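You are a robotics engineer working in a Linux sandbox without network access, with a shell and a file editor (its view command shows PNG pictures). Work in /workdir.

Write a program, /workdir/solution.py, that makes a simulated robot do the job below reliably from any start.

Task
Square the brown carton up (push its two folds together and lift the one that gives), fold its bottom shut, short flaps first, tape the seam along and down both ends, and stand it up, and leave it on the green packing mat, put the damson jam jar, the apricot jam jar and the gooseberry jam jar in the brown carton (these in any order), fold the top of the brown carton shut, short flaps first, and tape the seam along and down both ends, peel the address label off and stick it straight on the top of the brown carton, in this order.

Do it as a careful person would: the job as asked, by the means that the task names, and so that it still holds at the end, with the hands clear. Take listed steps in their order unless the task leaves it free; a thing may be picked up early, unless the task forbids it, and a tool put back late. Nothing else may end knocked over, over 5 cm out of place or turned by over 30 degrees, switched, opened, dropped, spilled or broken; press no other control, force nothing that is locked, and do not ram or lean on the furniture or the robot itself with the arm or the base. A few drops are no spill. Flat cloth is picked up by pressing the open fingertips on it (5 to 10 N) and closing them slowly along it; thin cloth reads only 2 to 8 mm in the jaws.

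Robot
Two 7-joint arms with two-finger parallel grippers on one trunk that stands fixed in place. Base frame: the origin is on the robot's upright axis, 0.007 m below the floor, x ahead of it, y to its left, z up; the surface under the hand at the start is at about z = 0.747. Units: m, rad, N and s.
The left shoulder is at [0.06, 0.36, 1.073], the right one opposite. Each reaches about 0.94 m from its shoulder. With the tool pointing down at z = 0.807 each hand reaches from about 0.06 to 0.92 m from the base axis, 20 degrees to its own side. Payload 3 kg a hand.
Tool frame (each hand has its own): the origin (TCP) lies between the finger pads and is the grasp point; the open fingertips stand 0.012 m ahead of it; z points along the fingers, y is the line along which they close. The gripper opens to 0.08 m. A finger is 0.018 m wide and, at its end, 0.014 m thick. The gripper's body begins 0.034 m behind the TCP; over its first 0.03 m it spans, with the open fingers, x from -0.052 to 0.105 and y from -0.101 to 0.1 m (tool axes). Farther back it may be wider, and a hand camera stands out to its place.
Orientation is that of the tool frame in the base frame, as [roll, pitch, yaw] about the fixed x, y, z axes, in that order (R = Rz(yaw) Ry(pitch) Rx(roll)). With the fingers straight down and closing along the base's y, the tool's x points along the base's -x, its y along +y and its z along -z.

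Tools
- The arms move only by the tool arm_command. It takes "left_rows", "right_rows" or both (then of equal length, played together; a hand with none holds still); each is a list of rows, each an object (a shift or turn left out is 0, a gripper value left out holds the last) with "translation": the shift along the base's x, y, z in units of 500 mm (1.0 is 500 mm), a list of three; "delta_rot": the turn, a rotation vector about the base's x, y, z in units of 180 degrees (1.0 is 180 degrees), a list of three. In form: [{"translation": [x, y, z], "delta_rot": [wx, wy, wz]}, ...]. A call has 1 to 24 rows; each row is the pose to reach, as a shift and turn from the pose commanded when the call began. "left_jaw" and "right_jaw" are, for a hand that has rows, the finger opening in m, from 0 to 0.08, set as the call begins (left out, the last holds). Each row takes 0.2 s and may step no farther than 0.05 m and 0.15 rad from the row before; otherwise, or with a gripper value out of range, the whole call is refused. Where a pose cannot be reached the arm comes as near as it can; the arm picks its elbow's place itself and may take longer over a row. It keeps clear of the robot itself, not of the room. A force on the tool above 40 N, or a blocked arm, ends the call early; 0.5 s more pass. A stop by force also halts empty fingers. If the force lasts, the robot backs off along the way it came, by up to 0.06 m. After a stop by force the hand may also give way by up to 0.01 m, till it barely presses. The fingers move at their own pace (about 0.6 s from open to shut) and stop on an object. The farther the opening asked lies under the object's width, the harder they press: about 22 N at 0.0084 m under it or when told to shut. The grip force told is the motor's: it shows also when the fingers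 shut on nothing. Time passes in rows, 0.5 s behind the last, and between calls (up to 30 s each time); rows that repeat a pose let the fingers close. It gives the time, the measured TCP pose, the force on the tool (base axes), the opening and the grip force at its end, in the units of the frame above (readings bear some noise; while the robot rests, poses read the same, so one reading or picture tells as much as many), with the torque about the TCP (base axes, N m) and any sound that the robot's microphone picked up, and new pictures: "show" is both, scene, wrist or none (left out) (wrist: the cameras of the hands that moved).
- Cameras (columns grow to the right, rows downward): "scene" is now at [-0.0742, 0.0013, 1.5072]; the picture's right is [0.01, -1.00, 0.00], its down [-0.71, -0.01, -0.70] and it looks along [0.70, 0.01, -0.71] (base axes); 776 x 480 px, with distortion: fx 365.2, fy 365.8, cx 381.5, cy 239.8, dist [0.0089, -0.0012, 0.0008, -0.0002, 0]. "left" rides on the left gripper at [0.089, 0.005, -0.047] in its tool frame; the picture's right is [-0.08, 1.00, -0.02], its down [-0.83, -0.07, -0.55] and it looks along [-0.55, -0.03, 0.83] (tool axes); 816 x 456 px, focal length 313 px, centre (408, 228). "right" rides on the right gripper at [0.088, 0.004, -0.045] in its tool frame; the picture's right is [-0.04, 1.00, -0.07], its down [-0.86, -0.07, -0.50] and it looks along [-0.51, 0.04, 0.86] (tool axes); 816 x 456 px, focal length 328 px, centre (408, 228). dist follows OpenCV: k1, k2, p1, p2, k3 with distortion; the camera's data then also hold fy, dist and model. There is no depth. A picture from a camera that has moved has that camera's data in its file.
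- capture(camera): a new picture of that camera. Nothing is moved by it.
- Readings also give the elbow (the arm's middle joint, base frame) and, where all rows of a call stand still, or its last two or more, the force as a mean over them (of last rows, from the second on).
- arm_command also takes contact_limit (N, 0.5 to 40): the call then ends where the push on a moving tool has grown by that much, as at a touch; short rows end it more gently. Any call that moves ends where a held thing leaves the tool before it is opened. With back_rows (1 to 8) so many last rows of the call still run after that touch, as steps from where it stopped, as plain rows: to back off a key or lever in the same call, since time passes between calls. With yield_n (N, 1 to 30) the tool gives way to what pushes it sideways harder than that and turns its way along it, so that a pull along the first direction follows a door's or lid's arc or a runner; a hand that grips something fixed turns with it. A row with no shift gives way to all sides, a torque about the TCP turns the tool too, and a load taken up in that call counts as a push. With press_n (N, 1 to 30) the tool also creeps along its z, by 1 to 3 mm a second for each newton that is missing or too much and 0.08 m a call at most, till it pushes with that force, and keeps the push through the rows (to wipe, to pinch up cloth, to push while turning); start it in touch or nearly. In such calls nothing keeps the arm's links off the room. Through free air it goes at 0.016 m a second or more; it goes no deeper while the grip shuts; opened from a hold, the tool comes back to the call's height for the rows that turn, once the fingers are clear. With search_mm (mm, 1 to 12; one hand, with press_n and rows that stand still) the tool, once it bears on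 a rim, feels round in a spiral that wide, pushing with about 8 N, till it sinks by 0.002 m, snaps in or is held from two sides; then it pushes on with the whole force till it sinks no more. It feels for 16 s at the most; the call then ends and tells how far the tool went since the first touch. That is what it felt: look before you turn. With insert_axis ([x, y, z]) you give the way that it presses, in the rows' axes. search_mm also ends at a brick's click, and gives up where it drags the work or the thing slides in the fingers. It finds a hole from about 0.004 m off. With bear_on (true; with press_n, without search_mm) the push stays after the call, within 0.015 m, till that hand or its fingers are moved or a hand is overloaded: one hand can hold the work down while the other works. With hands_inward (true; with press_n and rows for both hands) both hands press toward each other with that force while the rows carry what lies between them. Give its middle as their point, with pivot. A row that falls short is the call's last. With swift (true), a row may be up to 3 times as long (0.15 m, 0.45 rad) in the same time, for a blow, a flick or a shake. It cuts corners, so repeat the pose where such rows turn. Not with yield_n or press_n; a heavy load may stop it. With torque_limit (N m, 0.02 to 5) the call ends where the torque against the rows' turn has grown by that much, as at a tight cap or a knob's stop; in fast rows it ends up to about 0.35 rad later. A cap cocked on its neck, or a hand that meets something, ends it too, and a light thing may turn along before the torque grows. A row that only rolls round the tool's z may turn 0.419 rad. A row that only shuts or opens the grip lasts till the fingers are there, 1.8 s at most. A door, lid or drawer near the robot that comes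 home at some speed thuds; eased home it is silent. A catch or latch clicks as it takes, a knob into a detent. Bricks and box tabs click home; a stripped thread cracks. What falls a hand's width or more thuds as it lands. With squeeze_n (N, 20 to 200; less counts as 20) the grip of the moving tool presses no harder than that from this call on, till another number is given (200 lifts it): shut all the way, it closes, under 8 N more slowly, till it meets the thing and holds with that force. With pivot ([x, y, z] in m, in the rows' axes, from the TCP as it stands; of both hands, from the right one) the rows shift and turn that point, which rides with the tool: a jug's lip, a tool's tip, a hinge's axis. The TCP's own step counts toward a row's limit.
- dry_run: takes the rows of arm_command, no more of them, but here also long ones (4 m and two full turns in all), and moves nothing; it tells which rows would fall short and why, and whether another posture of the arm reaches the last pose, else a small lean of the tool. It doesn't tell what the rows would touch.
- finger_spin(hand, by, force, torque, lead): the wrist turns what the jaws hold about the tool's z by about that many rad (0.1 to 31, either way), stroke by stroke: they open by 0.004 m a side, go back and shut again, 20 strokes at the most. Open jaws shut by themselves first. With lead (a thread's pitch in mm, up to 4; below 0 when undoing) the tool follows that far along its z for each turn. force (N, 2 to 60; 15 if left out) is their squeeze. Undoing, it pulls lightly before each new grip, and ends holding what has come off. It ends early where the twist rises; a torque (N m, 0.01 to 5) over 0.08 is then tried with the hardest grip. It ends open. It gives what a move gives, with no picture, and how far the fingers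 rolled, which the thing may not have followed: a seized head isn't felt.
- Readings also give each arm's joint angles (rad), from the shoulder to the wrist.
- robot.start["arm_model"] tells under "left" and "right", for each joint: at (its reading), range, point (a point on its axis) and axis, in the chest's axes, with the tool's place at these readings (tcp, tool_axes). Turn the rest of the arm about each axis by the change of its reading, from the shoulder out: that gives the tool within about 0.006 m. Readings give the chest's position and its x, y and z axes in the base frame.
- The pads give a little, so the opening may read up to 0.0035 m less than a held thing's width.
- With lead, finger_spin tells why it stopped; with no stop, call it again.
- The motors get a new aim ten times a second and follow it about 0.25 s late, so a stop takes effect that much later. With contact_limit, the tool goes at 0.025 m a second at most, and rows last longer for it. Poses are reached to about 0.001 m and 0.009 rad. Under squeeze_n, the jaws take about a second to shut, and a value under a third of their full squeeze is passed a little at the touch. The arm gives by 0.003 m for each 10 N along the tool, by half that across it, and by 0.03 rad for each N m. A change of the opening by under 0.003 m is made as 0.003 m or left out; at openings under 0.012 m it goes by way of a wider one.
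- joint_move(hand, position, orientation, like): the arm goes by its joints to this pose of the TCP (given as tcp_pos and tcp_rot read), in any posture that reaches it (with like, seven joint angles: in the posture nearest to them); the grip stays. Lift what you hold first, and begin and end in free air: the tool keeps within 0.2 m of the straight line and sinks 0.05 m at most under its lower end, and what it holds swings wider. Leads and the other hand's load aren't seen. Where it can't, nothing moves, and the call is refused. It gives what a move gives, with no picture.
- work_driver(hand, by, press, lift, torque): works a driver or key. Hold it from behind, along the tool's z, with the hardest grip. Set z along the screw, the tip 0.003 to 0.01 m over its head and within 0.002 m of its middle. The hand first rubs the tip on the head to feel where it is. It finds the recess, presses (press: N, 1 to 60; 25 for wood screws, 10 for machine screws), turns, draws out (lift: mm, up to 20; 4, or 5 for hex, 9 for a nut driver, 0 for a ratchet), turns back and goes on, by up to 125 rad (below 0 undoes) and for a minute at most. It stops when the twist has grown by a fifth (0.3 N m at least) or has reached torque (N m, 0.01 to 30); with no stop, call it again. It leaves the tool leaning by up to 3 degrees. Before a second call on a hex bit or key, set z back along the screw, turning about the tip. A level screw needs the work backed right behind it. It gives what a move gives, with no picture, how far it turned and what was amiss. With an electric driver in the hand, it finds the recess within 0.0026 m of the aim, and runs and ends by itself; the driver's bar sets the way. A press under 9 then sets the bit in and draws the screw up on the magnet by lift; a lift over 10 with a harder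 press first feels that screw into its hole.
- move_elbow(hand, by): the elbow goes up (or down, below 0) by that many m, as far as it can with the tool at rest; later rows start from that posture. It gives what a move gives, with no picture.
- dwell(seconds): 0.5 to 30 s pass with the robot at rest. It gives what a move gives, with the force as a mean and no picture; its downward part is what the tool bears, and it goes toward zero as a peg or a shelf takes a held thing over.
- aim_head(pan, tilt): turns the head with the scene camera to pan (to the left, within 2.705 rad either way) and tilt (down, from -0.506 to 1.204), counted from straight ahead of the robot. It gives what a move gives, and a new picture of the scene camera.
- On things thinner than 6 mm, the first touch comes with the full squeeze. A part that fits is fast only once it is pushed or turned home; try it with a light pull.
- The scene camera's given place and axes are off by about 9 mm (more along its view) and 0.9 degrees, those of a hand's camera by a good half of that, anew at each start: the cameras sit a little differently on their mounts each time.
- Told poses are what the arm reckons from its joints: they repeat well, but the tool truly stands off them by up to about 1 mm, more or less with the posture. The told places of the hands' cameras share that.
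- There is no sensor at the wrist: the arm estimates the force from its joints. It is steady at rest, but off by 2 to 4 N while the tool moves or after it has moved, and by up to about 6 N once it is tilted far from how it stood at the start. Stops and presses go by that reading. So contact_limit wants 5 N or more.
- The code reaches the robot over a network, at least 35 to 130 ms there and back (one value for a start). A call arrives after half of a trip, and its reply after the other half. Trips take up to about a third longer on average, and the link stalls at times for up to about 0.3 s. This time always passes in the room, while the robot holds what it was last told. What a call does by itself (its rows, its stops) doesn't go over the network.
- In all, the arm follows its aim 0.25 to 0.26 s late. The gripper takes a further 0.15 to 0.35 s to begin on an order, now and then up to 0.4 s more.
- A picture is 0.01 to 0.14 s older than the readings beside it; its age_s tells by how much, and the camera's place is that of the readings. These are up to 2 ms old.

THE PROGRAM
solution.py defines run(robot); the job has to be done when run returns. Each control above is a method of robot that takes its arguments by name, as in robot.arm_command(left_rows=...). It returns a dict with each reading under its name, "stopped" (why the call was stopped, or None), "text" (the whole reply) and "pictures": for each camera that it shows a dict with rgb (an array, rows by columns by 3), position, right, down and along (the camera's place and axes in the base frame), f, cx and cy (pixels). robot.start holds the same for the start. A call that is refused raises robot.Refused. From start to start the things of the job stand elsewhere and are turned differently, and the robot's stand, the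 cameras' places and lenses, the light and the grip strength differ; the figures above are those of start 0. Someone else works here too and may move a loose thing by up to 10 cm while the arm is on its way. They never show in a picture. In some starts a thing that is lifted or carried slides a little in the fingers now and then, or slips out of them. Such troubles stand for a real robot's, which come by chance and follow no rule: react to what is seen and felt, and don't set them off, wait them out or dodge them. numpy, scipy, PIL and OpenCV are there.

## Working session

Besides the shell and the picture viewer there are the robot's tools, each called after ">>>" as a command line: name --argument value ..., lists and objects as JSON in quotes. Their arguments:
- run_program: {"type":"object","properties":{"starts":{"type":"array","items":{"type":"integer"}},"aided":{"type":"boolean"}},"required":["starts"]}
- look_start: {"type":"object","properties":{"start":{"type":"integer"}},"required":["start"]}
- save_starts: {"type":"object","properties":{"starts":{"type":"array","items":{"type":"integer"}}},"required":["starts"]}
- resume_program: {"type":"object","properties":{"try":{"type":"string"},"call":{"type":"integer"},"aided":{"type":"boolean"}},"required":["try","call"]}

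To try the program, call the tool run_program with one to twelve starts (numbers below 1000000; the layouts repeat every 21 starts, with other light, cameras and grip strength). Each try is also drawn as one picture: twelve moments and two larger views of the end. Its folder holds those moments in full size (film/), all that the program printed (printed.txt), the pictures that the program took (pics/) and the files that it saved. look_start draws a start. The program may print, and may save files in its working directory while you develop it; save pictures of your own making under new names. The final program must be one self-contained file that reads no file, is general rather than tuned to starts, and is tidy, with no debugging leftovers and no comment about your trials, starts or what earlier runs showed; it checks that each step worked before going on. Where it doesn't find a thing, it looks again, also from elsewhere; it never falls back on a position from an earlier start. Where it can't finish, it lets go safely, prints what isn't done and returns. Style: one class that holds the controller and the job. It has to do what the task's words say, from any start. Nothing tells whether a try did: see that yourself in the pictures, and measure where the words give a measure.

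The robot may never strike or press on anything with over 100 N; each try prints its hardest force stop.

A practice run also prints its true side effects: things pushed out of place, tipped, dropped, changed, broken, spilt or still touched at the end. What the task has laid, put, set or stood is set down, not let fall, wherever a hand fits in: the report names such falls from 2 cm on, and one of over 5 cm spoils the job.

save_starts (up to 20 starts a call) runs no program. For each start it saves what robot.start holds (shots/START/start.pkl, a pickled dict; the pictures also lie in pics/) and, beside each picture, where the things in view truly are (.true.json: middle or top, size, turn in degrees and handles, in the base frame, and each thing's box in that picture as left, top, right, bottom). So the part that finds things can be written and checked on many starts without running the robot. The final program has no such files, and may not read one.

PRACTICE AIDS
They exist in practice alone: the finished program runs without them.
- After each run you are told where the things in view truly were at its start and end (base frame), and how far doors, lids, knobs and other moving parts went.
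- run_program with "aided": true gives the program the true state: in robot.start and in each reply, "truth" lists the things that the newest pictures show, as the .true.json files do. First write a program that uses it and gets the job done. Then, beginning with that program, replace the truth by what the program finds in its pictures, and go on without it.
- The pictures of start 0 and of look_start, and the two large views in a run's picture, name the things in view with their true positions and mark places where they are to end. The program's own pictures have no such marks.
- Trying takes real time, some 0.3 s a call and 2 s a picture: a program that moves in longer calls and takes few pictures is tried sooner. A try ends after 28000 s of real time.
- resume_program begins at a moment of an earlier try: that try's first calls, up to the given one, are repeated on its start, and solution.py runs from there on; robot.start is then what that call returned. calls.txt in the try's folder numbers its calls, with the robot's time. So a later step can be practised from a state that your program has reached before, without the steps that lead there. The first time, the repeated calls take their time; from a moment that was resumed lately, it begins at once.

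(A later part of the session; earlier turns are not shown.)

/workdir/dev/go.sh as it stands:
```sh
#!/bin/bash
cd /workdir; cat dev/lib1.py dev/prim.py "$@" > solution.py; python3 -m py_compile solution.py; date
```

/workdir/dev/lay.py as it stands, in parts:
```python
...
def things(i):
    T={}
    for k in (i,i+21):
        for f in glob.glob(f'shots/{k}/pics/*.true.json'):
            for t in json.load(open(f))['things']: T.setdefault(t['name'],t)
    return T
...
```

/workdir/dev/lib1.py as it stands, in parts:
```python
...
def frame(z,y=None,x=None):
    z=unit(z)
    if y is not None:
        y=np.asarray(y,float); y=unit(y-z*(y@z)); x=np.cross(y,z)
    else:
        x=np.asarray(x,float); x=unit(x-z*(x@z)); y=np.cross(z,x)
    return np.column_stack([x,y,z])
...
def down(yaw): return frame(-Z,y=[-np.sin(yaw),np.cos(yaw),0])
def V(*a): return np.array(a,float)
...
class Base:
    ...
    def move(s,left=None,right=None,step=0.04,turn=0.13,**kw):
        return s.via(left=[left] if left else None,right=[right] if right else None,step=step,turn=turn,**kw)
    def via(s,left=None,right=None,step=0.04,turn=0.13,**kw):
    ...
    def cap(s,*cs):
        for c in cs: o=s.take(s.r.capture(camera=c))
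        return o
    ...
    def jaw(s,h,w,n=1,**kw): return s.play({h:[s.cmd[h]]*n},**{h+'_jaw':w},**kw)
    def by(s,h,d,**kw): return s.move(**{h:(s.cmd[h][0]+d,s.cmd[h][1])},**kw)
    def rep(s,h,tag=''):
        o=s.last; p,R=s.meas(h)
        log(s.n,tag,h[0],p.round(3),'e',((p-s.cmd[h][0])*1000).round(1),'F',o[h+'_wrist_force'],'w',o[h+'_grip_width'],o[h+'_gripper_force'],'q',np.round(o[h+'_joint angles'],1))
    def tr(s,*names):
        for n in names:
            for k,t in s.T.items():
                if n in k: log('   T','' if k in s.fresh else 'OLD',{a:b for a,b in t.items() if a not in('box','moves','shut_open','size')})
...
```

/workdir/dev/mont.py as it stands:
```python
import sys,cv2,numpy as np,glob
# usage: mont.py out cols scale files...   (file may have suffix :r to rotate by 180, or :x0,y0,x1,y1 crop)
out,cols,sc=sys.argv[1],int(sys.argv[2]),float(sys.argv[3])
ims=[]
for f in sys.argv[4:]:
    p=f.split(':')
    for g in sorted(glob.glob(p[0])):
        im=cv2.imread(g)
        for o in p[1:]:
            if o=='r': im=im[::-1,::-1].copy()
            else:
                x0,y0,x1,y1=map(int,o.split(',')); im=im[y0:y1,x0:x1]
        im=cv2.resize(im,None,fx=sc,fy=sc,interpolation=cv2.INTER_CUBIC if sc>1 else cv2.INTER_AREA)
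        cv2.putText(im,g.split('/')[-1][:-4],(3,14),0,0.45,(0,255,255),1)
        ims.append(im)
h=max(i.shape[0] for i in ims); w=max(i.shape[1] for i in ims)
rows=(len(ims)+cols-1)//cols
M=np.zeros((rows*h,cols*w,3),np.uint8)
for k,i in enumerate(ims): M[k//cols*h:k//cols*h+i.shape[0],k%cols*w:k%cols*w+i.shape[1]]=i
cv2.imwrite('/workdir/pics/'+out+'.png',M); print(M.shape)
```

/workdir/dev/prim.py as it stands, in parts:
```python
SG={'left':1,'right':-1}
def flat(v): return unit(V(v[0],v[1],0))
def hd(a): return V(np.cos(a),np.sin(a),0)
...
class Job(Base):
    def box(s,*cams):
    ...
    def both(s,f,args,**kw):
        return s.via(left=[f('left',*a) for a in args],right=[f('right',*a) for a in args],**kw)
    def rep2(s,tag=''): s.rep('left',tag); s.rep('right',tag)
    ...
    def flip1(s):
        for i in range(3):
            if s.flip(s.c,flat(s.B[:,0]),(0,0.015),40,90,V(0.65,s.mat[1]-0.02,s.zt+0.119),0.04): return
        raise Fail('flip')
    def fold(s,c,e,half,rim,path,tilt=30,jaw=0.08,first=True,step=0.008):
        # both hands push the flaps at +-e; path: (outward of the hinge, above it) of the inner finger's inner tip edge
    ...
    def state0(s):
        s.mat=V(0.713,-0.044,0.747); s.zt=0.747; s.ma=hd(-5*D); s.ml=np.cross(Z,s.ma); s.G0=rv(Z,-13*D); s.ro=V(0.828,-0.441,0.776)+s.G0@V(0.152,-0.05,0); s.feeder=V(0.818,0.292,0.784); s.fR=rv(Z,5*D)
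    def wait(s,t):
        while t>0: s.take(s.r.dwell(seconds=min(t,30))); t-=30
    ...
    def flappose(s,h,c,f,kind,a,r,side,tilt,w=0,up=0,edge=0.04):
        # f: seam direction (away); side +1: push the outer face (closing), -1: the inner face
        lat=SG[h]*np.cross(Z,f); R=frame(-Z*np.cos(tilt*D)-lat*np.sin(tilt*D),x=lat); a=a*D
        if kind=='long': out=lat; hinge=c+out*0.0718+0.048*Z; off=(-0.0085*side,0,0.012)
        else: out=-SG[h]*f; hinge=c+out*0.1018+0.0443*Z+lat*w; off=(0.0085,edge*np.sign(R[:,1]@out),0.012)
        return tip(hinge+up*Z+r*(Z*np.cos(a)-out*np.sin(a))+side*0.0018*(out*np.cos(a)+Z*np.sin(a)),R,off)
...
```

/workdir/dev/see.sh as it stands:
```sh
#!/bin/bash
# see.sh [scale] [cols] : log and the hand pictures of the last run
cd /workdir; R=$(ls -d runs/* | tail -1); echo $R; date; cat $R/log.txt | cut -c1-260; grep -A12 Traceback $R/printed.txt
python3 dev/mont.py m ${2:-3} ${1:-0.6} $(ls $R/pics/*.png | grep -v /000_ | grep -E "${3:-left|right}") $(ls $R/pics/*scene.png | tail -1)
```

```bash
cd /workdir && dev/see.sh 0.6 3 'scene'
```

```text
runs/038_start0
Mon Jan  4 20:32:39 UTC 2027
  jm right [-0.18 -0.58  0.01  2.61  0.01  1.11 -0.17] [-0.18 -0.58  0.01  2.61  0.01  1.11 -0.18]
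  jm left [ 0.12  0.49  0.38  1.63  0.05  0.96 -1.17] [ 0.13  0.49  0.37  1.63  0.05  0.96 -1.18]
  jm right [-0.17  0.34  0.49  1.86  0.09  0.9  -1.3 ] [-0.14  0.34  0.46  1.86  0.1   0.9  -1.31]
5 flared l [0.675 0.052 0.851] e [0.2 1.2 4.1] F [-3.5, 2.4, 8.2] w 0.0797 0.0 q [ 0.2  0.7  0.2  1.7 -0.1  0.8 -1.1]
5 flared r [ 0.667 -0.176  0.85 ] e [ 0.5 -1.2  3.5] F [-0.3, 0.0, 7.0] w 0.08 0.0 q [-0.   0.6  0.3  1.9 -0.1  0.7 -1.2]
6  A bb=90.4 bt=-103.4 bw=92.4 fb=90.5 ft=-104 lt=0 rb=93.2 rt=-0.2 rw=87.6
   box [ 0.6675 -0.062   0.797 ] l [-1.    0.03 -0.  ] a [-0. -0.  1.] res 0.002
9  A bb=90.4 bt=-60.2 bw=92.4 fb=90.4 ft=-60.8 lt=0 lw=87.6 rt=-0.2 rw=87.6
   box [ 0.6675 -0.062   0.7969] l [-1.    0.03 -0.  ] a [-0.  0.  1.] res 0.001
  ! 11 right hand out of reach, approached as far as the arm can: row 4 (row 4: the arm is stretched; short by 0.004 m and 0.0 rad)
11 flared l [ 0.519 -0.054  0.903] e [0. 0. 0.] F [4.2, -0.5, 0.2] w 0.08 1.5 q [ 0.4  0.4  0.4  2.  -0.1  0.7 -0.8]
11 flared r [ 0.819 -0.07   0.903] e [0. 0. 0.] F [-2.4, 0.1, -0.8] w 0.08 0.0 q [ 0.3  1.3  0.3  0.4 -0.2  1.4 -1.2]
12  A bt=-60.2 bw=92.4 ft=-60.8 lb=93.8 lt=-11.8 lw=87.6 rb=93.1 rt=-11 rw=87.6
   box [ 0.669 -0.062  0.797] l [-1.    0.04  0.  ] a [-0. -0.  1.] res 0.001
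  ! 14 right hand out of reach, approached as far as the arm can: row 1 (row 1: the arm is stretched; short by 0.011 m and 0.0 rad)
  jm left [-0.18 -0.58  0.01  2.61  0.01  1.11 -0.17] [-0.16 -0.58 -0.    2.61 -0.    1.12 -0.17]
  jm right [-0.18 -0.58  0.01  2.61  0.01  1.11 -0.17] [-0.17 -0.58  0.    2.61  0.    1.11 -0.17]
17  A 
   box unseen
(576, 1398, 3)
```

View /workdir/pics/m.png

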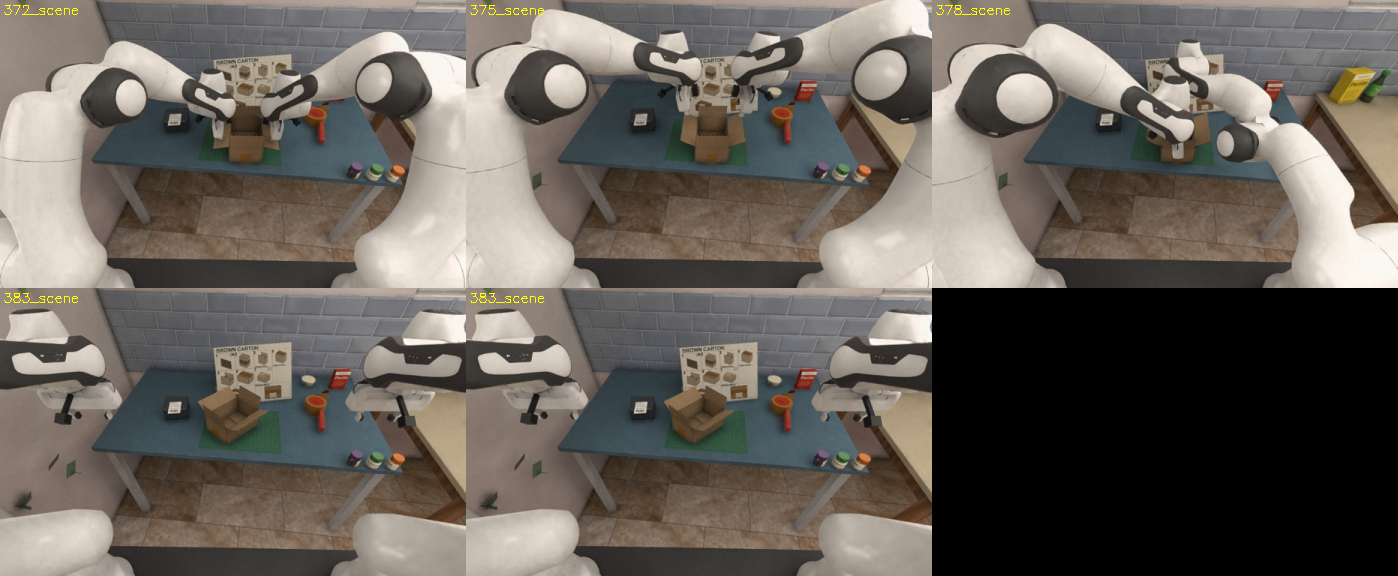

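```bash
cd /workdir
cat dev/lay.py; python3 dev/lay.py
```

```text
import json,glob,numpy as np,cv2
def things(i):
    T={}
    for k in (i,i+21):
        for f in glob.glob(f'shots/{k}/pics/*.true.json'):
            for t in json.load(open(f))['things']: T.setdefault(t['name'],t)
    return T
if __name__=='__main__':
    tiles=[]
    for i in range(21):
        T=things(i); S=260; im=np.full((190,400,3),255,np.uint8)
        P=lambda x,y:(int((0.62-y)*S),int((1.12-x)*S))
        for x in(0.5,0.7,0.9): cv2.line(im,P(x,1),P(x,-1),(220,220,220))
        for y in(-0.6,-0.3,0,0.3): cv2.line(im,P(0,y),P(2,y),(220,220,220) if y else (160,160,160))
        def poly(c,yaw,pts,col,th=1):
            a=np.radians(yaw); R=np.array([[np.cos(a),-np.sin(a)],[np.sin(a),np.cos(a)]])
            cv2.polylines(im,[np.array([P(*(np.array(c[:2])+R@p)) for p in np.array(pts)])],True,col,th)
        rc=lambda x0,x1,y0,y1:[(x0,y0),(x1,y0),(x1,y1),(x0,y1)]
        for n,t in T.items():
            if 'mat' in n: poly(t['top'],t['yaw'],rc(-.19,.19,-.15,.15),(0,160,0))
            if n=='brown carton': poly(t['centre'],t['yaw'],rc(-.1,.24,-.118,.118),(30,90,150),2)
            if 'feeder' in n: poly(t['centre'],t['yaw'],rc(-.06,.06,-.06,.06),(0,0,0),2)
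            if 'address' in n: poly(t['centre'],t['yaw'],rc(-.029,.029,-.043,.043),(200,0,0))
            if 'jar' in n: cv2.circle(im,P(*t['centre'][:2]),6,(160,0,160),-1)
            if 'gun' in n:
                poly(t['centre'],t['yaw'],[(-.15,-.027),(0,-.027),(.164,-.062),(.164,-.02),(.09,.06),(0,.06),(-.015,-.005),(-.15,-.005)],(0,0,230),2)
        cv2.putText(im,str(i),(3,15),0,0.5,(0,0,0)); cv2.rectangle(im,(0,0),(399,189),(0,0,0)); tiles.append(im)
    tiles+=[tiles[0]*0]*3
    cv2.imwrite('pics/lay.png',np.vstack([np.hstack(tiles[r*4:r*4+4]) for r in range(6)]))
```

```bash
cd /workdir && python3 - <<'E'
import sys; sys.path.insert(0,'dev')
from lay import things
for i in range(21):
    T=things(i); m=T.get('green packing mat'); c=T.get('brown carton'); f=T.get('label feeder'); g=T.get('red tape gun')
    print(i,'mat',m and (m['top'],m['yaw']),'carton',c and (c['centre'][:2],c['size'],c['yaw']),'feed',f and (f['centre'][:2],f['yaw']),'gun',g and (g['centre'][:2],g['yaw']))
E
```

```text
0 mat ([0.713, -0.044, 0.747], -95.0) carton ([0.743, -0.018], [0.2, 0.096, 0.004], -99.0) feed ([0.818, 0.292], -85.0) gun ([0.828, -0.441], -13.0)
1 mat ([0.766, -0.019, 0.749], -96.0) carton ([0.743, 0.088], [0.2, 0.096, 0.004], -101.0) feed ([0.789, 0.301], -79.0) gun None
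2 mat ([0.755, -0.143, 0.745], -95.0) carton ([0.718, -0.063], [0.2, 0.096, 0.004], -87.0) feed ([0.741, 0.199], -94.0) gun None
3 mat ([0.711, -0.038, 0.75], -93.0) carton ([0.7, 0.054], [0.2, 0.096, 0.004], -83.0) feed ([0.707, 0.257], -91.0) gun ([0.736, -0.446], 49.0)
4 mat ([0.737, -0.029, 0.743], -90.0) carton ([0.727, 0.041], [0.2, 0.096, 0.004], -90.0) feed ([0.707, 0.266], -90.0) gun None
5 mat ([0.723, 0.076, 0.736], -90.0) carton ([0.703, 0.12], [0.2, 0.096, 0.004], -73.0) feed ([0.746, 0.351], -94.0) gun ([0.74, -0.27], 26.0)
6 mat ([0.725, -0.039, 0.741], -91.0) carton ([0.746, -0.003], [0.2, 0.096, 0.004], -95.0) feed ([0.737, 0.211], -95.0) gun ([0.815, -0.411], 39.0)
7 mat ([0.766, 0.024, 0.746], -91.0) carton ([0.674, 0.083], [0.2, 0.096, 0.004], -81.0) feed None gun ([0.886, -0.352], 56.0)
8 mat ([0.702, -0.071, 0.73], -95.0) carton None feed ([0.786, 0.256], -65.0) gun None
9 mat ([0.713, -0.11, 0.738], -94.0) carton ([0.683, -0.007], [0.2, 0.096, 0.004], -84.0) feed ([0.748, 0.203], -131.0) gun ([0.715, -0.501], 58.0)
10 mat ([0.73, -0.18, 0.741], -96.0) carton ([0.697, -0.089], [0.2, 0.096, 0.004], -69.0) feed ([0.793, 0.11], -104.0) gun ([0.723, -0.586], 36.0)
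11 mat ([0.732, -0.029, 0.737], -93.0) carton None feed ([0.717, 0.267], -93.0) gun ([0.765, -0.396], 0.0)
12 mat ([0.744, -0.14, 0.732], -95.0) carton ([0.687, -0.117], [0.2, 0.096, 0.004], -68.0) feed ([0.679, 0.162], -124.0) gun None
13 mat ([0.759, -0.04, 0.741], -83.0) carton ([0.692, 0.072], [0.2, 0.096, 0.004], -82.0) feed ([0.696, 0.25], -83.0) gun None
14 mat ([0.742, 0.028, 0.747], -84.0) carton None feed ([0.687, 0.324], -78.0) gun None
15 mat ([0.759, -0.055, 0.739], -95.0) carton ([0.697, 0.016], [0.2, 0.096, 0.004], -86.0) feed ([0.774, 0.216], -72.0) gun None
16 mat ([0.724, -0.02, 0.735], -84.0) carton None feed ([0.664, 0.271], -84.0) gun None
17 mat ([0.72, -0.108, 0.73], -95.0) carton ([0.703, -0.059], [0.2, 0.096, 0.004], -95.0) feed ([0.65, 0.182], -93.0) gun None
18 mat ([0.74, -0.016, 0.735], -96.0) carton ([0.738, 0.058], [0.2, 0.096, 0.004], -103.0) feed ([0.654, 0.26], -99.0) gun None
19 mat ([0.745, 0.098, 0.745], -89.0) carton ([0.734, 0.167], [0.2, 0.096, 0.004], -89.0) feed ([0.71, 0.392], -89.0) gun ([0.813, -0.273], 33.0)
20 mat ([0.731, 0.043, 0.746], -94.0) carton ([0.687, 0.124], [0.2, 0.096, 0.004], -71.0) feed ([0.768, 0.319], -81.0) gun ([0.701, -0.342], -32.0)
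```

View /workdir/pics/lay.png

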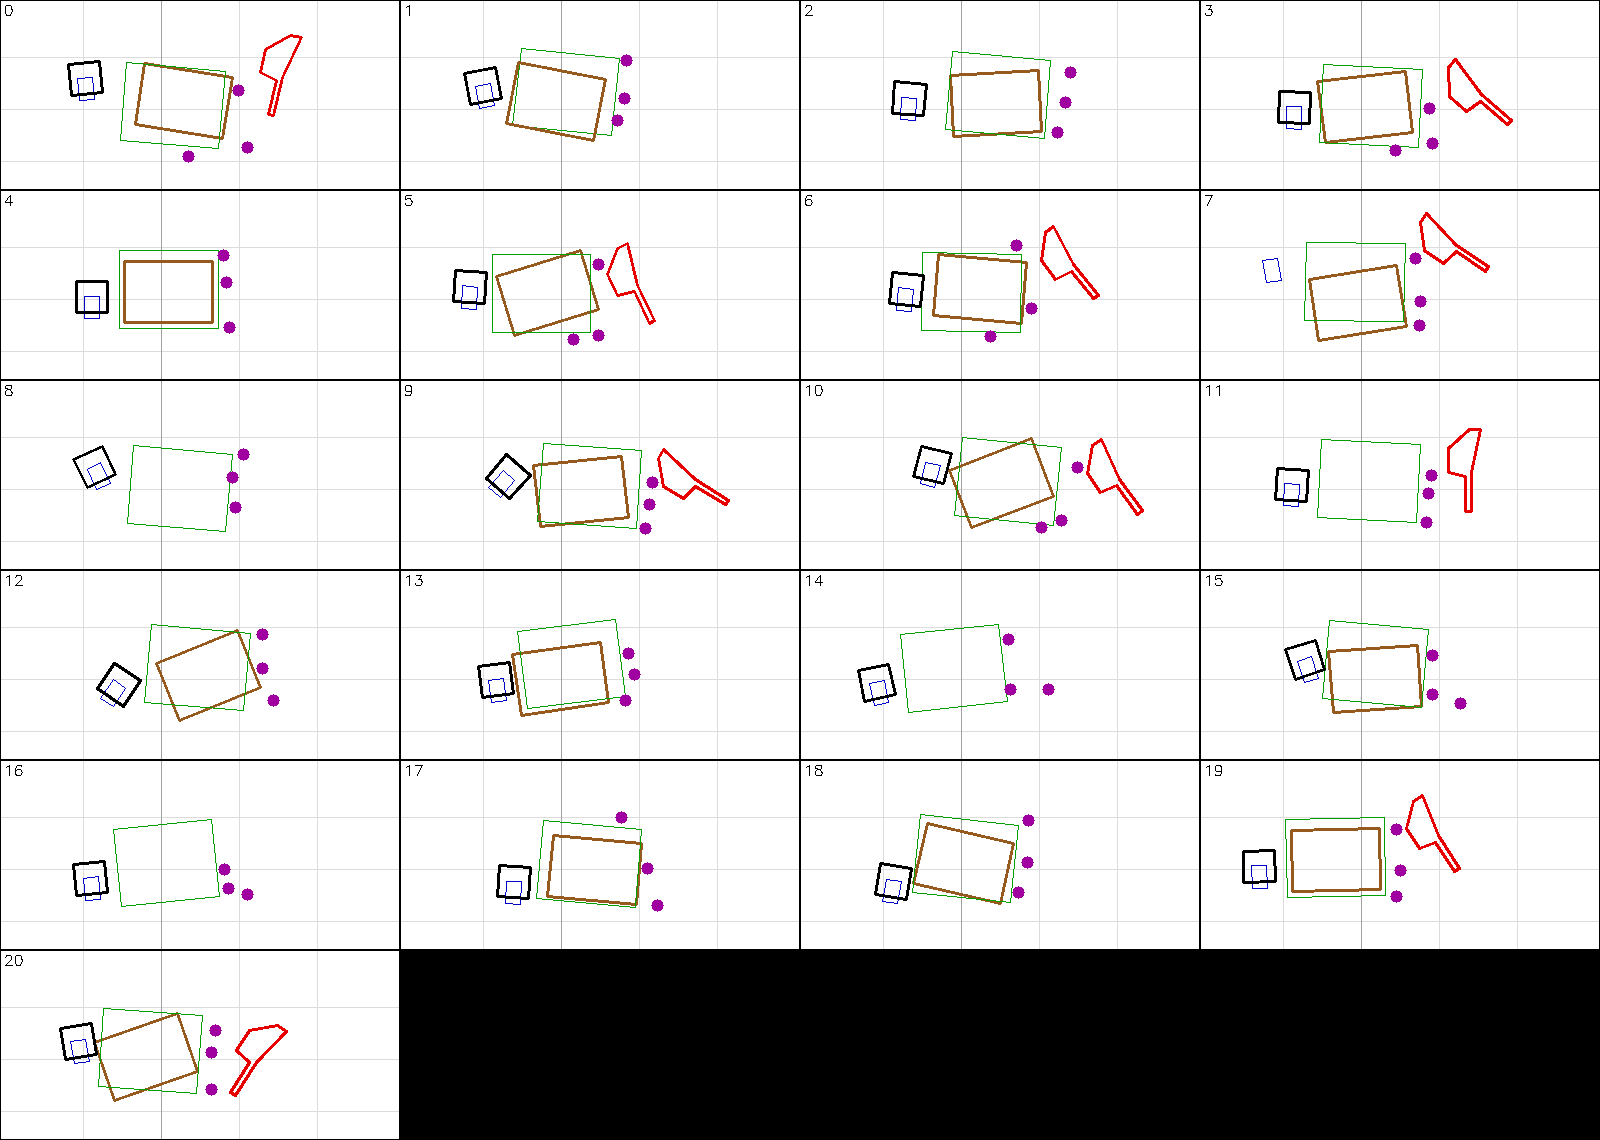

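```bash
cd /workdir && cat >> dev/prim.py <<'E'
    def anchor(s,c,f):
        lat=-np.cross(Z,f); t=15*D; R=frame(-Z*np.cos(t)-lat*np.sin(t),x=lat); g=c+f*0.1018+lat*0.03+Z*(0.0443+0.07-0.012)
        s.via(right=[(g+0.04*Z-0.015*f,R),(g-0.005*f,R),(g,R)],right_jaw=0.06,step=0.02); s.jaw('right',0); s.rep('right','anchor')
    def flare_near(s,c,f):
        S=lambda a,r,up=0: s.flappose('left',c,f,'short',a,r,-1,10,0.01,up,-0.04)
        s.via(left=[S(15,0.055,0.06),S(15,0.055)],left_jaw=0.08)
        s.via(left=[S(a,0.05) for a in range(0,-106,-15)],step=0.008); s.rep2('flared'); s.box(); s.wait(5)
        s.via(left=[S(-90,0.05,0.03),S(-60,0.05,0.1)],step=0.015)
    def load(s,c,f,jars):
        e=np.cross(Z,f); R=frame(-Z,y=e)
        for j,(l,w) in zip(jars,((-0.062,0.015),(-0.011,-0.015),(0.04,0.015))):
            g=V(j[0],j[1],s.zt+0.063); t=V(c[0],c[1],g[2]+0.0075)+f*l+e*w; Rj=down(90*D)
            s.via(right=[(g+0.1*Z,Rj),(g,Rj)],right_jaw=0.07); s.jaw('right',0,squeeze_n=200); s.rep('right','jar')
            s.via(right=[(g+0.16*Z,Rj),(t+0.15*Z,R),(t+0.06*Z,R)]); s.rep('right','over'); s.cap('right')
            s.move(right=(t+0.01*Z,R),step=0.008); s.rep('right','low'); s.box()
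            s.move(right=(t,R),step=0.003); s.rep('right','down'); s.jaw('right',0.052); s.rep('right','open'); s.by('right',0.05*Z,step=0.01); s.by('right',0.1*Z); s.box('right'); s.tr('jar')
E
cat > dev/e7.py <<'E'
def run(robot):
    s=Job(robot); s.state0(); zt=s.zt
    c,f=V(0.6675,-0.062,0.797),hd(-2*D)
    s.by('left',-0.12*X); s.anchor(c,f); s.flare_near(c,f); s.jaw('right',0.05); s.by('right',0.05*Z-0.01*X); s.by('left',0.2*Y); s.by('right',0.03*Z-0.1*X-0.1*Y); s.box('scene','right')
    s.load(c,f,[(0.503,-0.508),(0.495,-0.588),(0.488,-0.667)])
E
dev/go.sh dev/e7.py
```

```text
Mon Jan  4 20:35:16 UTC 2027
```

>>> resume_program --try "038_start0" --call 315 --aided true

```text
start 0: the program ran to its end; ended at 635 s after 50 calls; force stops 0; side effects: none; picture: runs/039_start0/film.png
truly, at the start (base frame, m): brown carton middle [0.743, -0.018, 0.749], turned -99.0 degrees; green packing mat top [0.713, -0.044, 0.747], turned -95.0 degrees; damson jam jar middle [0.518, -0.104, 0.779], turned 65.0 degrees; brown carton inside top [0.701, -0.011, 0.82], turned -99.0 degrees; apricot jam jar middle [0.553, -0.331, 0.779], turned 151.0 degrees; gooseberry jam jar middle [0.771, -0.297, 0.779], turned -94.0 degrees; address label middle [0.778, 0.288, 0.822], turned -85.0 degrees; brown carton right bottom flap middle [0.636, -0.173, 0.751], turned to -0.0 degrees (shut 90.0, open 0.0); brown carton back bottom flap middle [0.637, -0.142, 0.757], turned to 0.0 degrees (shut 90.0, open 0.0); brown carton right wall middle [0.715, -0.186, 0.751], turned to 2.0 degrees (shut 90.0, open 0.0); brown carton back wall middle [0.72, -0.156, 0.757], turned to 178.0 degrees (shut 90.0, open 0.0); brown carton left bottom flap middle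 [0.669, 0.025, 0.755], turned to 0.0 degrees (shut 90.0, open 0.0); label feeder middle [0.818, 0.292, 0.784], turned -85.0 degrees; brown carton front bottom flap middle [0.66, -0.004, 0.749], turned to 0.0 degrees (shut 90.0, open 0.0); brown carton left wall middle [0.748, 0.012, 0.755], turned to 2.0 degrees (shut 90.0, open 0.0); brown carton back top flap middle [0.803, -0.17, 0.757], turned to 0.0 degrees (shut 90.0, open 0.0)
truly, at the end (base frame, m): brown carton middle [0.794, 0.011, 0.797], turned -55.0 degrees; green packing mat top [0.713, -0.044, 0.747], turned -95.0 degrees; damson jam jar middle [0.502, -0.508, 0.779], turned 27.0 degrees; apricot jam jar middle [0.727, -0.049, 0.783], turned 56.0 degrees; gooseberry jam jar middle [0.652, -0.082, 0.779], turned 137.0 degrees; address label middle [0.778, 0.288, 0.822], turned -85.0 degrees; brown carton back top flap middle [0.655, -0.094, 0.863], turned to -60.2 degrees (shut 90.0, open 0.0); brown carton right top flap middle [0.796, -0.116, 0.877], turned to -1.2 degrees (shut 90.0, open 0.0); brown carton front top flap middle [0.82, 0.029, 0.863], turned to -59.8 degrees (shut 90.0, open 0.0); brown carton left top flap middle [0.659, 0.076, 0.858], turned to -60.8 degrees (shut 90.0, open 0.0); brown carton back wall middle [0.68, -0.076, 0.797], turned to 92.4 degrees (shut 90.0, open 0.0); brown carton left wall middle [0.678, 0.051, 0.797], turned to 87.6 degrees (shut 90.0, open 0.0); brown carton right wall middle [0.796, -0.116, 0.797], turned to 87.6 degrees (shut 90.0, open 0.0); brown carton back bottom flap middle [0.709, -0.055, 0.749], turned to 90.2 degrees (shut 90.0, open 0.0); brown carton left bottom flap middle [0.7, 0.023, 0.754], turned to 93.0 degrees (shut 90.0, open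 0.0); brown carton right bottom flap middle [0.774, -0.087, 0.753], turned to 90.0 degrees (shut 90.0, open 0.0)
truly, parts that move: brown carton right bottom flap turns from 90 (shut) to 0 (open) degrees: -0 at the start, -0 to 93.2 on the way, 90 at the end; brown carton back bottom flap turns from 90 (shut) to 0 (open) degrees: 0 at the start, 0 to 90.4 on the way, 90.2 at the end; brown carton right wall turns from 90 (shut) to 0 (open) degrees: 2 at the start, 2 to 87.6 on the way, 87.6 at the end; brown carton back wall turns from 90 (shut) to 0 (open) degrees: 178 at the start, 92.4 to 178 on the way, 92.4 at the end; brown carton left bottom flap turns from 90 (shut) to 0 (open) degrees: 0 at the start, 0 to 94.4 on the way, 93 at the end; brown carton front bottom flap turns from 90 (shut) to 0 (open) degrees: 0 at the start, 0 to 90.5 on the way, 90.4 at the end; brown carton left wall turns from 90 (shut) to 0 (open) degrees: 2 at the start, 2 to 87.6 on the way, 87.6 at the end; brown carton back top flap turns from 90 (shut) to 0 (open) degrees: 0 at the start, -103.9 to 0.4 on the way, -60.2 at the end
```

```bash
cd /workdir && dev/see.sh 0.5 4 'scene|right'
```

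```text
runs/039_start0
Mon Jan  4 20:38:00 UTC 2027
3 anchor r [ 0.768 -0.095  0.9  ] e [-0.1  0.2  0.8] F [2.3, 0.9, 1.1] w 0.0034 22.4 q [ 0.1  0.8  0.4  1.4 -0.   0.9 -1.2]
  ! 4 left hand out of reach, approached as far as the arm can: row 3 (row 3: the arm would meet the other arm; short by 0.01 m and 0.0 rad)
5 flared l [ 0.477 -0.052  0.846] e [-0.1 -0.4  2.5] F [0.4, -1.5, 6.4] w 0.0797 0.3 q [ 0.4  0.5  0.4  2.2 -0.1  0.4 -0.8]
5 flared r [ 0.768 -0.095  0.9  ] e [-0.4  0.2  0.9] F [-0.5, 1.7, 1.5] w 0.0034 21.8 q [ 0.1  0.8  0.4  1.4 -0.   0.9 -1.2]
6  A bt=-60.1 bw=92.4 ft=-60.8 lb=93.6 lt=-105.2 lw=87.6 rb=93.1 rt=-0.9 rw=87.6
   box [ 0.6665 -0.058   0.797 ] l [-1.    0.07  0.  ] a [-0. -0.  1.] res 0.001
14  A bb=90.3 bt=-60.1 bw=92.4 ft=-60.8 lt=-61.3 lw=87.6 rb=93.1 rt=-0.3 rw=87.6
   box [ 0.6674 -0.058   0.7969] l [-1.    0.07 -0.  ] a [-0.  0.  1.] res 0.001
16 jar r [ 0.502 -0.508  0.81 ] e [-0.6  0.4  0.2] F [1.8, 0.9, 0.1] w 0.0406 22.3 q [-0.5  0.3  0.1  2.5 -0.1  0.4 -1.8]
  ! 17 stopped in row 5 (right hand): the held thing left the tool; the commanded pose is now the measured one
17 over r [ 0.503 -0.508  0.943] e [0. 0. 0.] F [1.9, 0.6, -0.5] w 0.0 15.7 q [-0.5 -0.   0.2  2.5  0.   0.7 -1.9]
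21 low r [ 0.606 -0.045  0.828] e [0.1 0.  0.2] F [1.5, 0.3, 1.3] w 0.0 16.0 q [ 0.3  0.6  0.2  1.9 -0.2  0.7  0.7]
22  A bt=-74.8 bw=92.4 ft=-60.6 lb=93.5 lt=-61.2 lw=87.6 rt=-0.3
   box [0.7726 0.0202 0.8   ] l [-0.66  0.75  0.  ] a [-0.03 -0.03  1.  ] res 0.002
23 down r [ 0.606 -0.045  0.818] e [0.2 0.1 0.2] F [0.6, -0.5, 1.7] w 0.0 15.6 q [ 0.3  0.6  0.2  1.9 -0.2  0.6  0.7]
24 open r [ 0.606 -0.045  0.817] e [-0.2  0.  -0.1] F [0.5, -0.1, 0.8] w 0.0515 0.1 q [ 0.3  0.6  0.2  1.9 -0.2  0.6  0.7]
27  A bt=-60.2 bw=92.4 ft=-60.5 lb=93.4 lt=-61.2 lw=87.6 rb=93 rt=-0.3 rw=87.6
   box [0.7855 0.0185 0.797 ] l [-0.56  0.83 -0.  ] a [0. 0. 1.] res 0.002
   T  {'name': 'damson jam jar', 'centre': [0.502, -0.508, 0.779], 'yaw': 27.0, 'tilt': 0, 'foot_top_z': [0.747, 0.811]}
   T  {'name': 'apricot jam jar', 'centre': [0.488, -0.667, 0.779], 'yaw': 151.0, 'tilt': 0, 'foot_top_z': [0.747, 0.811]}
   T  {'name': 'gooseberry jam jar', 'centre': [0.495, -0.588, 0.779], 'yaw': -125.0, 'tilt': 0, 'foot_top_z': [0.747, 0.811]}
29 jar r [ 0.495 -0.588  0.81 ] e [ 0.1 -0.1 -0.2] F [1.5, 2.7, 0.2] w 0.0406 22.2 q [-0.4  0.3 -0.1  2.4  0.1  0.4 -2.1]
30 over r [ 0.656 -0.076  0.878] e [0.1 0.7 0.3] F [-1.2, 1.1, 0.0] w 0.0406 22.1 q [ 0.2  0.6  0.2  1.8 -0.2  0.8  0.6]
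32 low r [ 0.656 -0.077  0.828] e [-0.1 -0.1  0.3] F [-0.8, -1.1, -0.3] w 0.0406 22.1 q [ 0.2  0.7  0.2  1.8 -0.2  0.7  0.6]
33  A bb=90.3 bt=-77.2 bw=92.4 fb=90.4 ft=-60.4 lb=93.4 lt=-61.1 lw=87.6 rt=-0.3
   box [0.7992 0.025  0.7969] l [-0.53  0.85  0.  ] a [ 0. -0.  1.] res 0.002
34 down r [ 0.656 -0.077  0.818] e [-0.5 -0.4  0.4] F [0.1, -0.4, 1.0] w 0.0406 21.7 q [ 0.2  0.7  0.2  1.8 -0.2  0.7  0.6]
35 open r [ 0.656 -0.077  0.818] e [ 0.  -0.2  0.9] F [0.0, -0.7, 3.1] w 0.0518 0.1 q [ 0.2  0.7  0.2  1.8 -0.2  0.7  0.6]
38  A bt=-60.2 bw=92.4 ft=-60.4 lb=93.4 lt=-61.1 lw=87.6 rb=92.9 rt=-0.3 rw=87.6
   box [0.8023 0.0272 0.797 ] l [-0.52  0.86 -0.  ] a [-0.  0.  1.] res 0.002
   T  {'name': 'damson jam jar', 'centre': [0.502, -0.508, 0.779], 'yaw': 27.0, 'tilt': 0, 'foot_top_z': [0.747, 0.811]}
   T  {'name': 'apricot jam jar', 'centre': [0.488, -0.667, 0.779], 'yaw': 151.0, 'tilt': 0, 'foot_top_z': [0.747, 0.811]}
   T  {'name': 'gooseberry jam jar', 'centre': [0.657, -0.076, 0.779], 'yaw': 143.0, 'tilt': 0, 'foot_top_z': [0.747, 0.811]}
40 jar r [ 0.488 -0.667  0.81 ] e [-0.2  0.   0.1] F [1.4, -0.2, -0.5] w 0.0403 21.7 q [-0.6  0.4 -0.   2.3  0.   0.4 -2.2]
42 over r [ 0.708 -0.048  0.878] e [-0.2  0.5  0.2] F [0.5, 1.0, -0.5] w 0.0403 22.5 q [ 0.3  0.8  0.2  1.5 -0.2  0.9  0.6]
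44 low r [ 0.708 -0.048  0.828] e [ 0.1 -0.1  0.4] F [2.3, 0.3, -0.9] w 0.0403 22.1 q [ 0.3  0.8  0.2  1.5 -0.2  0.9  0.6]
45  A bb=90.3 bt=-62.1 bw=92.4 fb=90.4 lb=93 lt=-60.9 lw=87.6 rb=92.6 rt=-1.2 rw=87.6
   box [ 0.738  -0.0251  0.7986] l [-0.6  0.8  0. ] a [-0.02 -0.02  1.  ] res 0.002
46 down r [ 0.71  -0.048  0.826] e [1.7 0.6 9. ] F [2.2, 0.0, 12.7] w 0.0403 22.0 q [ 0.3  0.9  0.2  1.4 -0.2  0.9  0.6]
47 open r [ 0.71  -0.048  0.826] e [2.  0.3 8.8] F [1.7, -0.6, -1.1] w 0.0524 0.0 q [ 0.3  0.9  0.2  1.4 -0.2  0.9  0.6]
50  A bb=90.2 bt=-60.2 bw=92.4 ft=-59.8 lb=93 lt=-60.8 lw=87.6 rb=90 rt=-1.2 rw=87.6
   box [ 0.737  -0.0325  0.797 ] l [-0.58  0.82  0.  ] a [-0. -0.  1.] res 0.002
   T  {'name': 'damson jam jar', 'centre': [0.502, -0.508, 0.779], 'yaw': 27.0, 'tilt': 0, 'foot_top_z': [0.747, 0.811]}
   T  {'name': 'apricot jam jar', 'centre': [0.727, -0.049, 0.783], 'yaw': 56.0, 'tilt': 0, 'foot_top_z': [0.75, 0.815]}
   T  {'name': 'gooseberry jam jar', 'centre': [0.652, -0.082, 0.779], 'yaw': 137.0, 'tilt': 0, 'foot_top_z': [0.747, 0.811]}
(960, 1632, 3)
```

View /workdir/pics/m.png

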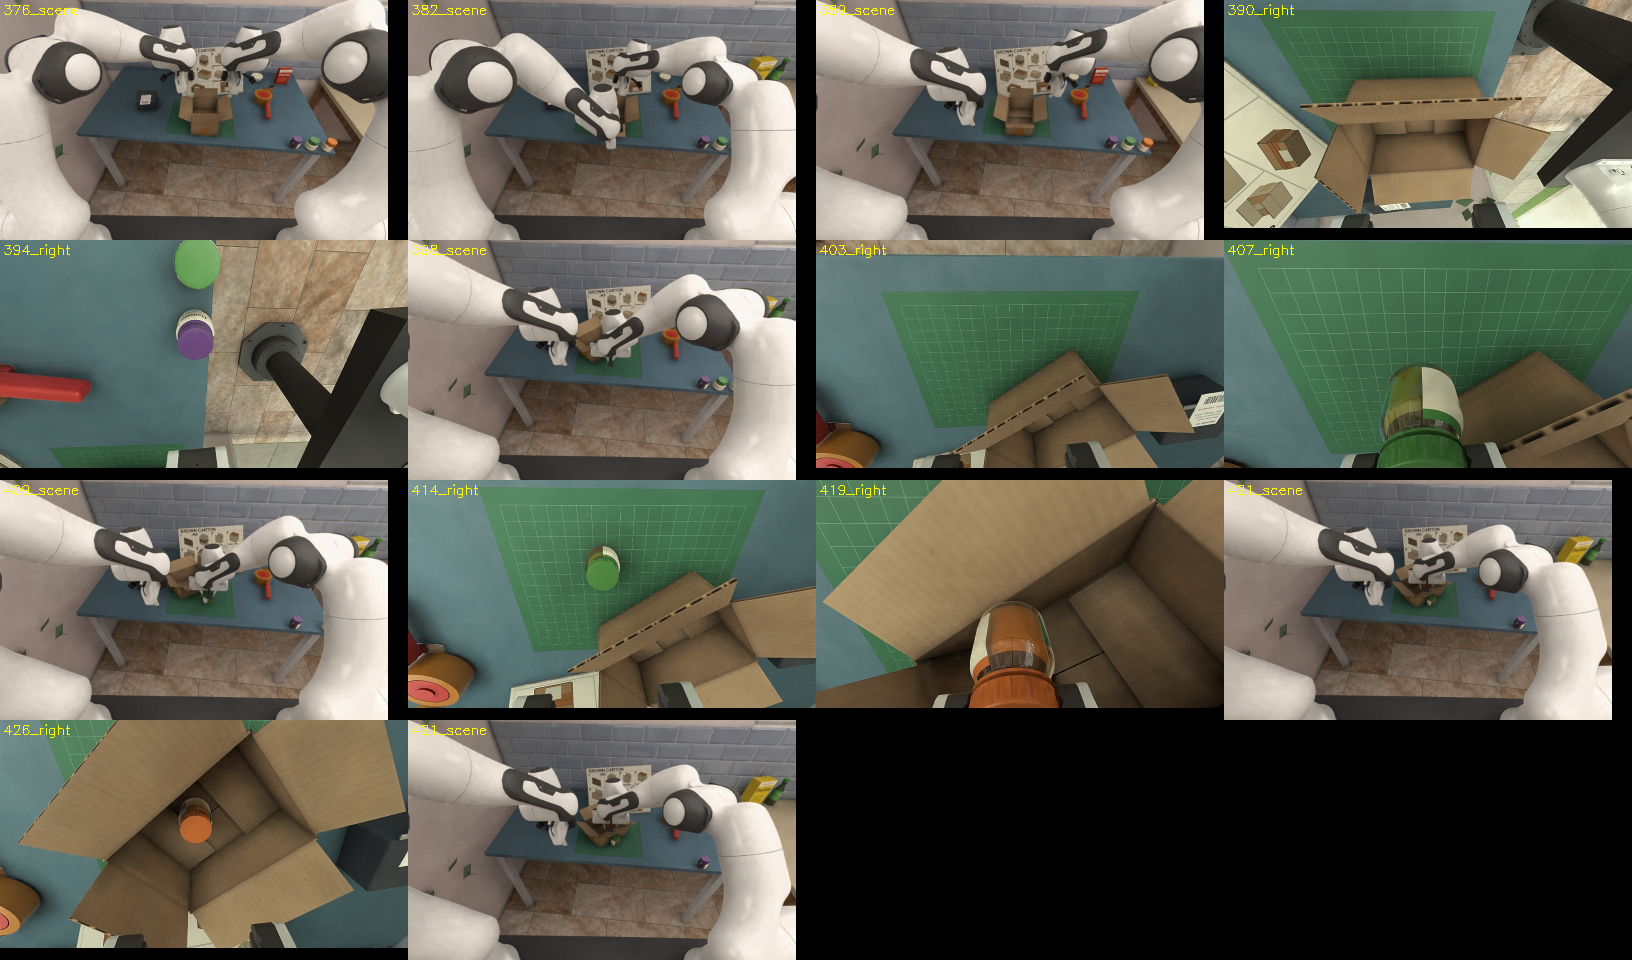

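```bash
cd /workdir && python3 - <<'E'
s=open('dev/prim.py').read()
s=s.replace("""            s.via(right=[(g+0.1*Z,Rj),(g,Rj)],right_jaw=0.07); s.jaw('right',0,squeeze_n=200); s.rep('right','jar')
""","""            for i in range(3):
                s.via(right=[(g+0.16*Z,Rj),(g,Rj)],right_jaw=0.07); s.jaw('right',0,squeeze_n=200); s.rep('right','jar')
                if not s.by('right',0.04*Z,step=0.008)['stopped']: break
""")
s+='''    def shut_top(s,c,f):
        s.anchor(c,f)
        N=lambda a,r,up=0: s.flappose('left',c,f,'short',a,r,1,20,0.045,up,-0.054)
        s.via(left=[N(-78,0.085,0.1),N(-78,0.085)],left_jaw=0.08)
        s.via(left=[N(*p) for p in((-72,0.06),(-45,0.056),(-20,0.052),(0,0.05),(30,0.046),(60,0.04),(75,0.037),(91,0.035))],step=0.008); s.rep2('near'); s.box()
        F=lambda a,r,up=0: s.flappose('right',c,f,'short',a,r,1,15,0.045,up,0.04)
        s.jaw('right',0.08)
        s.via(right=[F(*p) for p in((0,0.046),(20,0.046),(45,0.05),(70,0.056),(82,0.06),(92,0.06))],step=0.008); s.rep2('far'); s.box()
        s.by('left',0.06*Z,step=0.015); s.box('scene','left')
        for h in SG:
            L=lambda a,r,up=0: s.flappose(h,c,f,'long',a,r,1,np.interp(a,(-70,0),(10,20)),up=up)
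            if h=='right': s.by(h,0.06*Z,step=0.015); s.box()
            s.via(**{h:[L(-78,0.085,0.06),L(-78,0.085)]})
            s.via(**{h:[L(*p) for p in((-72,0.06),(-45,0.056),(-20,0.052),(0,0.05),(30,0.048),(60,0.045),(75,0.045),(90,0.045),(95,0.045))]},step=0.008); s.rep2('long'); s.box()
        s.wait(10)
        s.both(lambda h,a,up: s.flappose(h,c,f,'long',a,0.05,1,20,up=up),[(70,0),(40,0),(0,0.05)],step=0.01); s.box('scene','right'); s.tr('jar')
'''
open('dev/prim.py','w').write(s)
E
cat > dev/e7.py <<'E'
def run(robot):
    s=Job(robot); s.state0(); zt=s.zt
    c,f=V(0.6674,-0.058,0.797),hd(-3.5*D)
    s.by('left',0.1*Y)
    s.load(c,f,[(0.503,-0.508),(0.495,-0.588),(0.488,-0.667)])
    c,B=s.box('scene','right'); s.shut_top(V(c[0],c[1],0.797),-flat(B[:,0]))
E
dev/go.sh dev/e7.py
```

```text
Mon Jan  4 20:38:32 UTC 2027
```

>>> resume_program --try "039_start0" --call 329 --aided true

```text
start 0: the program ran to its end; ended at 687 s after 65 calls; force stops 0; side effects: none; picture: runs/040_start0/film.png
truly, at the start (base frame, m): brown carton middle [0.743, -0.018, 0.749], turned -99.0 degrees; green packing mat top [0.713, -0.044, 0.747], turned -95.0 degrees; damson jam jar middle [0.518, -0.104, 0.779], turned 65.0 degrees; brown carton inside top [0.701, -0.011, 0.82], turned -99.0 degrees; apricot jam jar middle [0.553, -0.331, 0.779], turned 151.0 degrees; gooseberry jam jar middle [0.771, -0.297, 0.779], turned -94.0 degrees; address label middle [0.778, 0.288, 0.822], turned -85.0 degrees; brown carton right bottom flap middle [0.636, -0.173, 0.751], turned to -0.0 degrees (shut 90.0, open 0.0); brown carton back bottom flap middle [0.637, -0.142, 0.757], turned to 0.0 degrees (shut 90.0, open 0.0); brown carton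 right wall middle [0.715, -0.186, 0.751], turned to 2.0 degrees (shut 90.0, open 0.0); brown carton back wall middle [0.72, -0.156, 0.757], turned to 178.0 degrees (shut 90.0, open 0.0); brown carton left bottom flap middle [0.669, 0.025, 0.755], turned to 0.0 degrees (shut 90.0, open 0.0); label feeder middle [0.818, 0.292, 0.784], turned -85.0 degrees; brown carton front bottom flap middle [0.66, -0.004, 0.749], turned to 0.0 degrees (shut 90.0, open 0.0); brown carton left wall middle [0.748, 0.012, 0.755], turned to 2.0 degrees (shut 90.0, open 0.0); brown carton back top flap middle [0.803, -0.17, 0.757], turned to 0.0 degrees (shut 90.0, open 0.0)
truly, at the end (base frame, m): brown carton middle [0.672, 0.012, 0.797], turned -7.0 degrees; apricot jam jar middle [0.707, -0.048, 0.786], turned 55.0 degrees; gooseberry jam jar middle [0.657, -0.074, 0.784], turned 139.0 degrees; address label middle [0.778, 0.288, 0.822], turned -85.0 degrees; brown carton back top flap middle [0.663, -0.106, 0.869], turned to 47.0 degrees (shut 90.0, open 0.0); brown carton front top flap middle [0.669, -0.014, 0.869], turned to 46.8 degrees (shut 90.0, open 0.0); brown carton right top flap middle [0.731, -0.069, 0.842], turned to 88.4 degrees (shut 90.0, open 0.0); brown carton left top flap middle [0.6, -0.051, 0.842], turned to 88.4 degrees (shut 90.0, open 0.0); brown carton back wall middle [0.66, -0.132, 0.797], turned to 92.3 degrees (shut 90.0, open 0.0); brown carton right wall middle [0.767, -0.072, 0.797], turned to 87.7 degrees (shut 90.0, open 0.0); brown carton left wall middle [0.565, -0.048, 0.797], turned to 87.7 degrees (shut 90.0, open 0.0); brown carton right bottom flap middle [0.731, -0.069, 0.752], turned to 89.8 degrees (shut 90.0, open 0.0); label feeder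 middle [0.818, 0.292, 0.784], turned -85.0 degrees; leaflet middle [1.016, -0.114, 0.88], turned -80.0 degrees; red tape gun middle [0.83, -0.441, 0.776], turned -13.0 degrees
truly, parts that move: brown carton right bottom flap turns from 90 (shut) to 0 (open) degrees: -0 at the start, -0 to 93.2 on the way, 89.8 at the end; brown carton back bottom flap turns from 90 (shut) to 0 (open) degrees: 0 at the start, 0 to 90.4 on the way, 90.1 at the end; brown carton right wall turns from 90 (shut) to 0 (open) degrees: 2 at the start, 2 to 87.7 on the way, 87.7 at the end; brown carton back wall turns from 90 (shut) to 0 (open) degrees: 178 at the start, 92.3 to 178 on the way, 92.3 at the end; brown carton left bottom flap turns from 90 (shut) to 0 (open) degrees: 0 at the start, 0 to 93.8 on the way, 89.8 at the end; brown carton front bottom flap turns from 90 (shut) to 0 (open) degrees: 0 at the start, 0 to 90.4 on the way, 90.1 at the end; brown carton left wall turns from 90 (shut) to 0 (open) degrees: 2 at the start, 2 to 87.7 on the way, 87.7 at the end; brown carton back top flap turns from 90 (shut) to 0 (open) degrees: 0 at the start, -78.6 to 90.3 on the way, 47 at the end
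```

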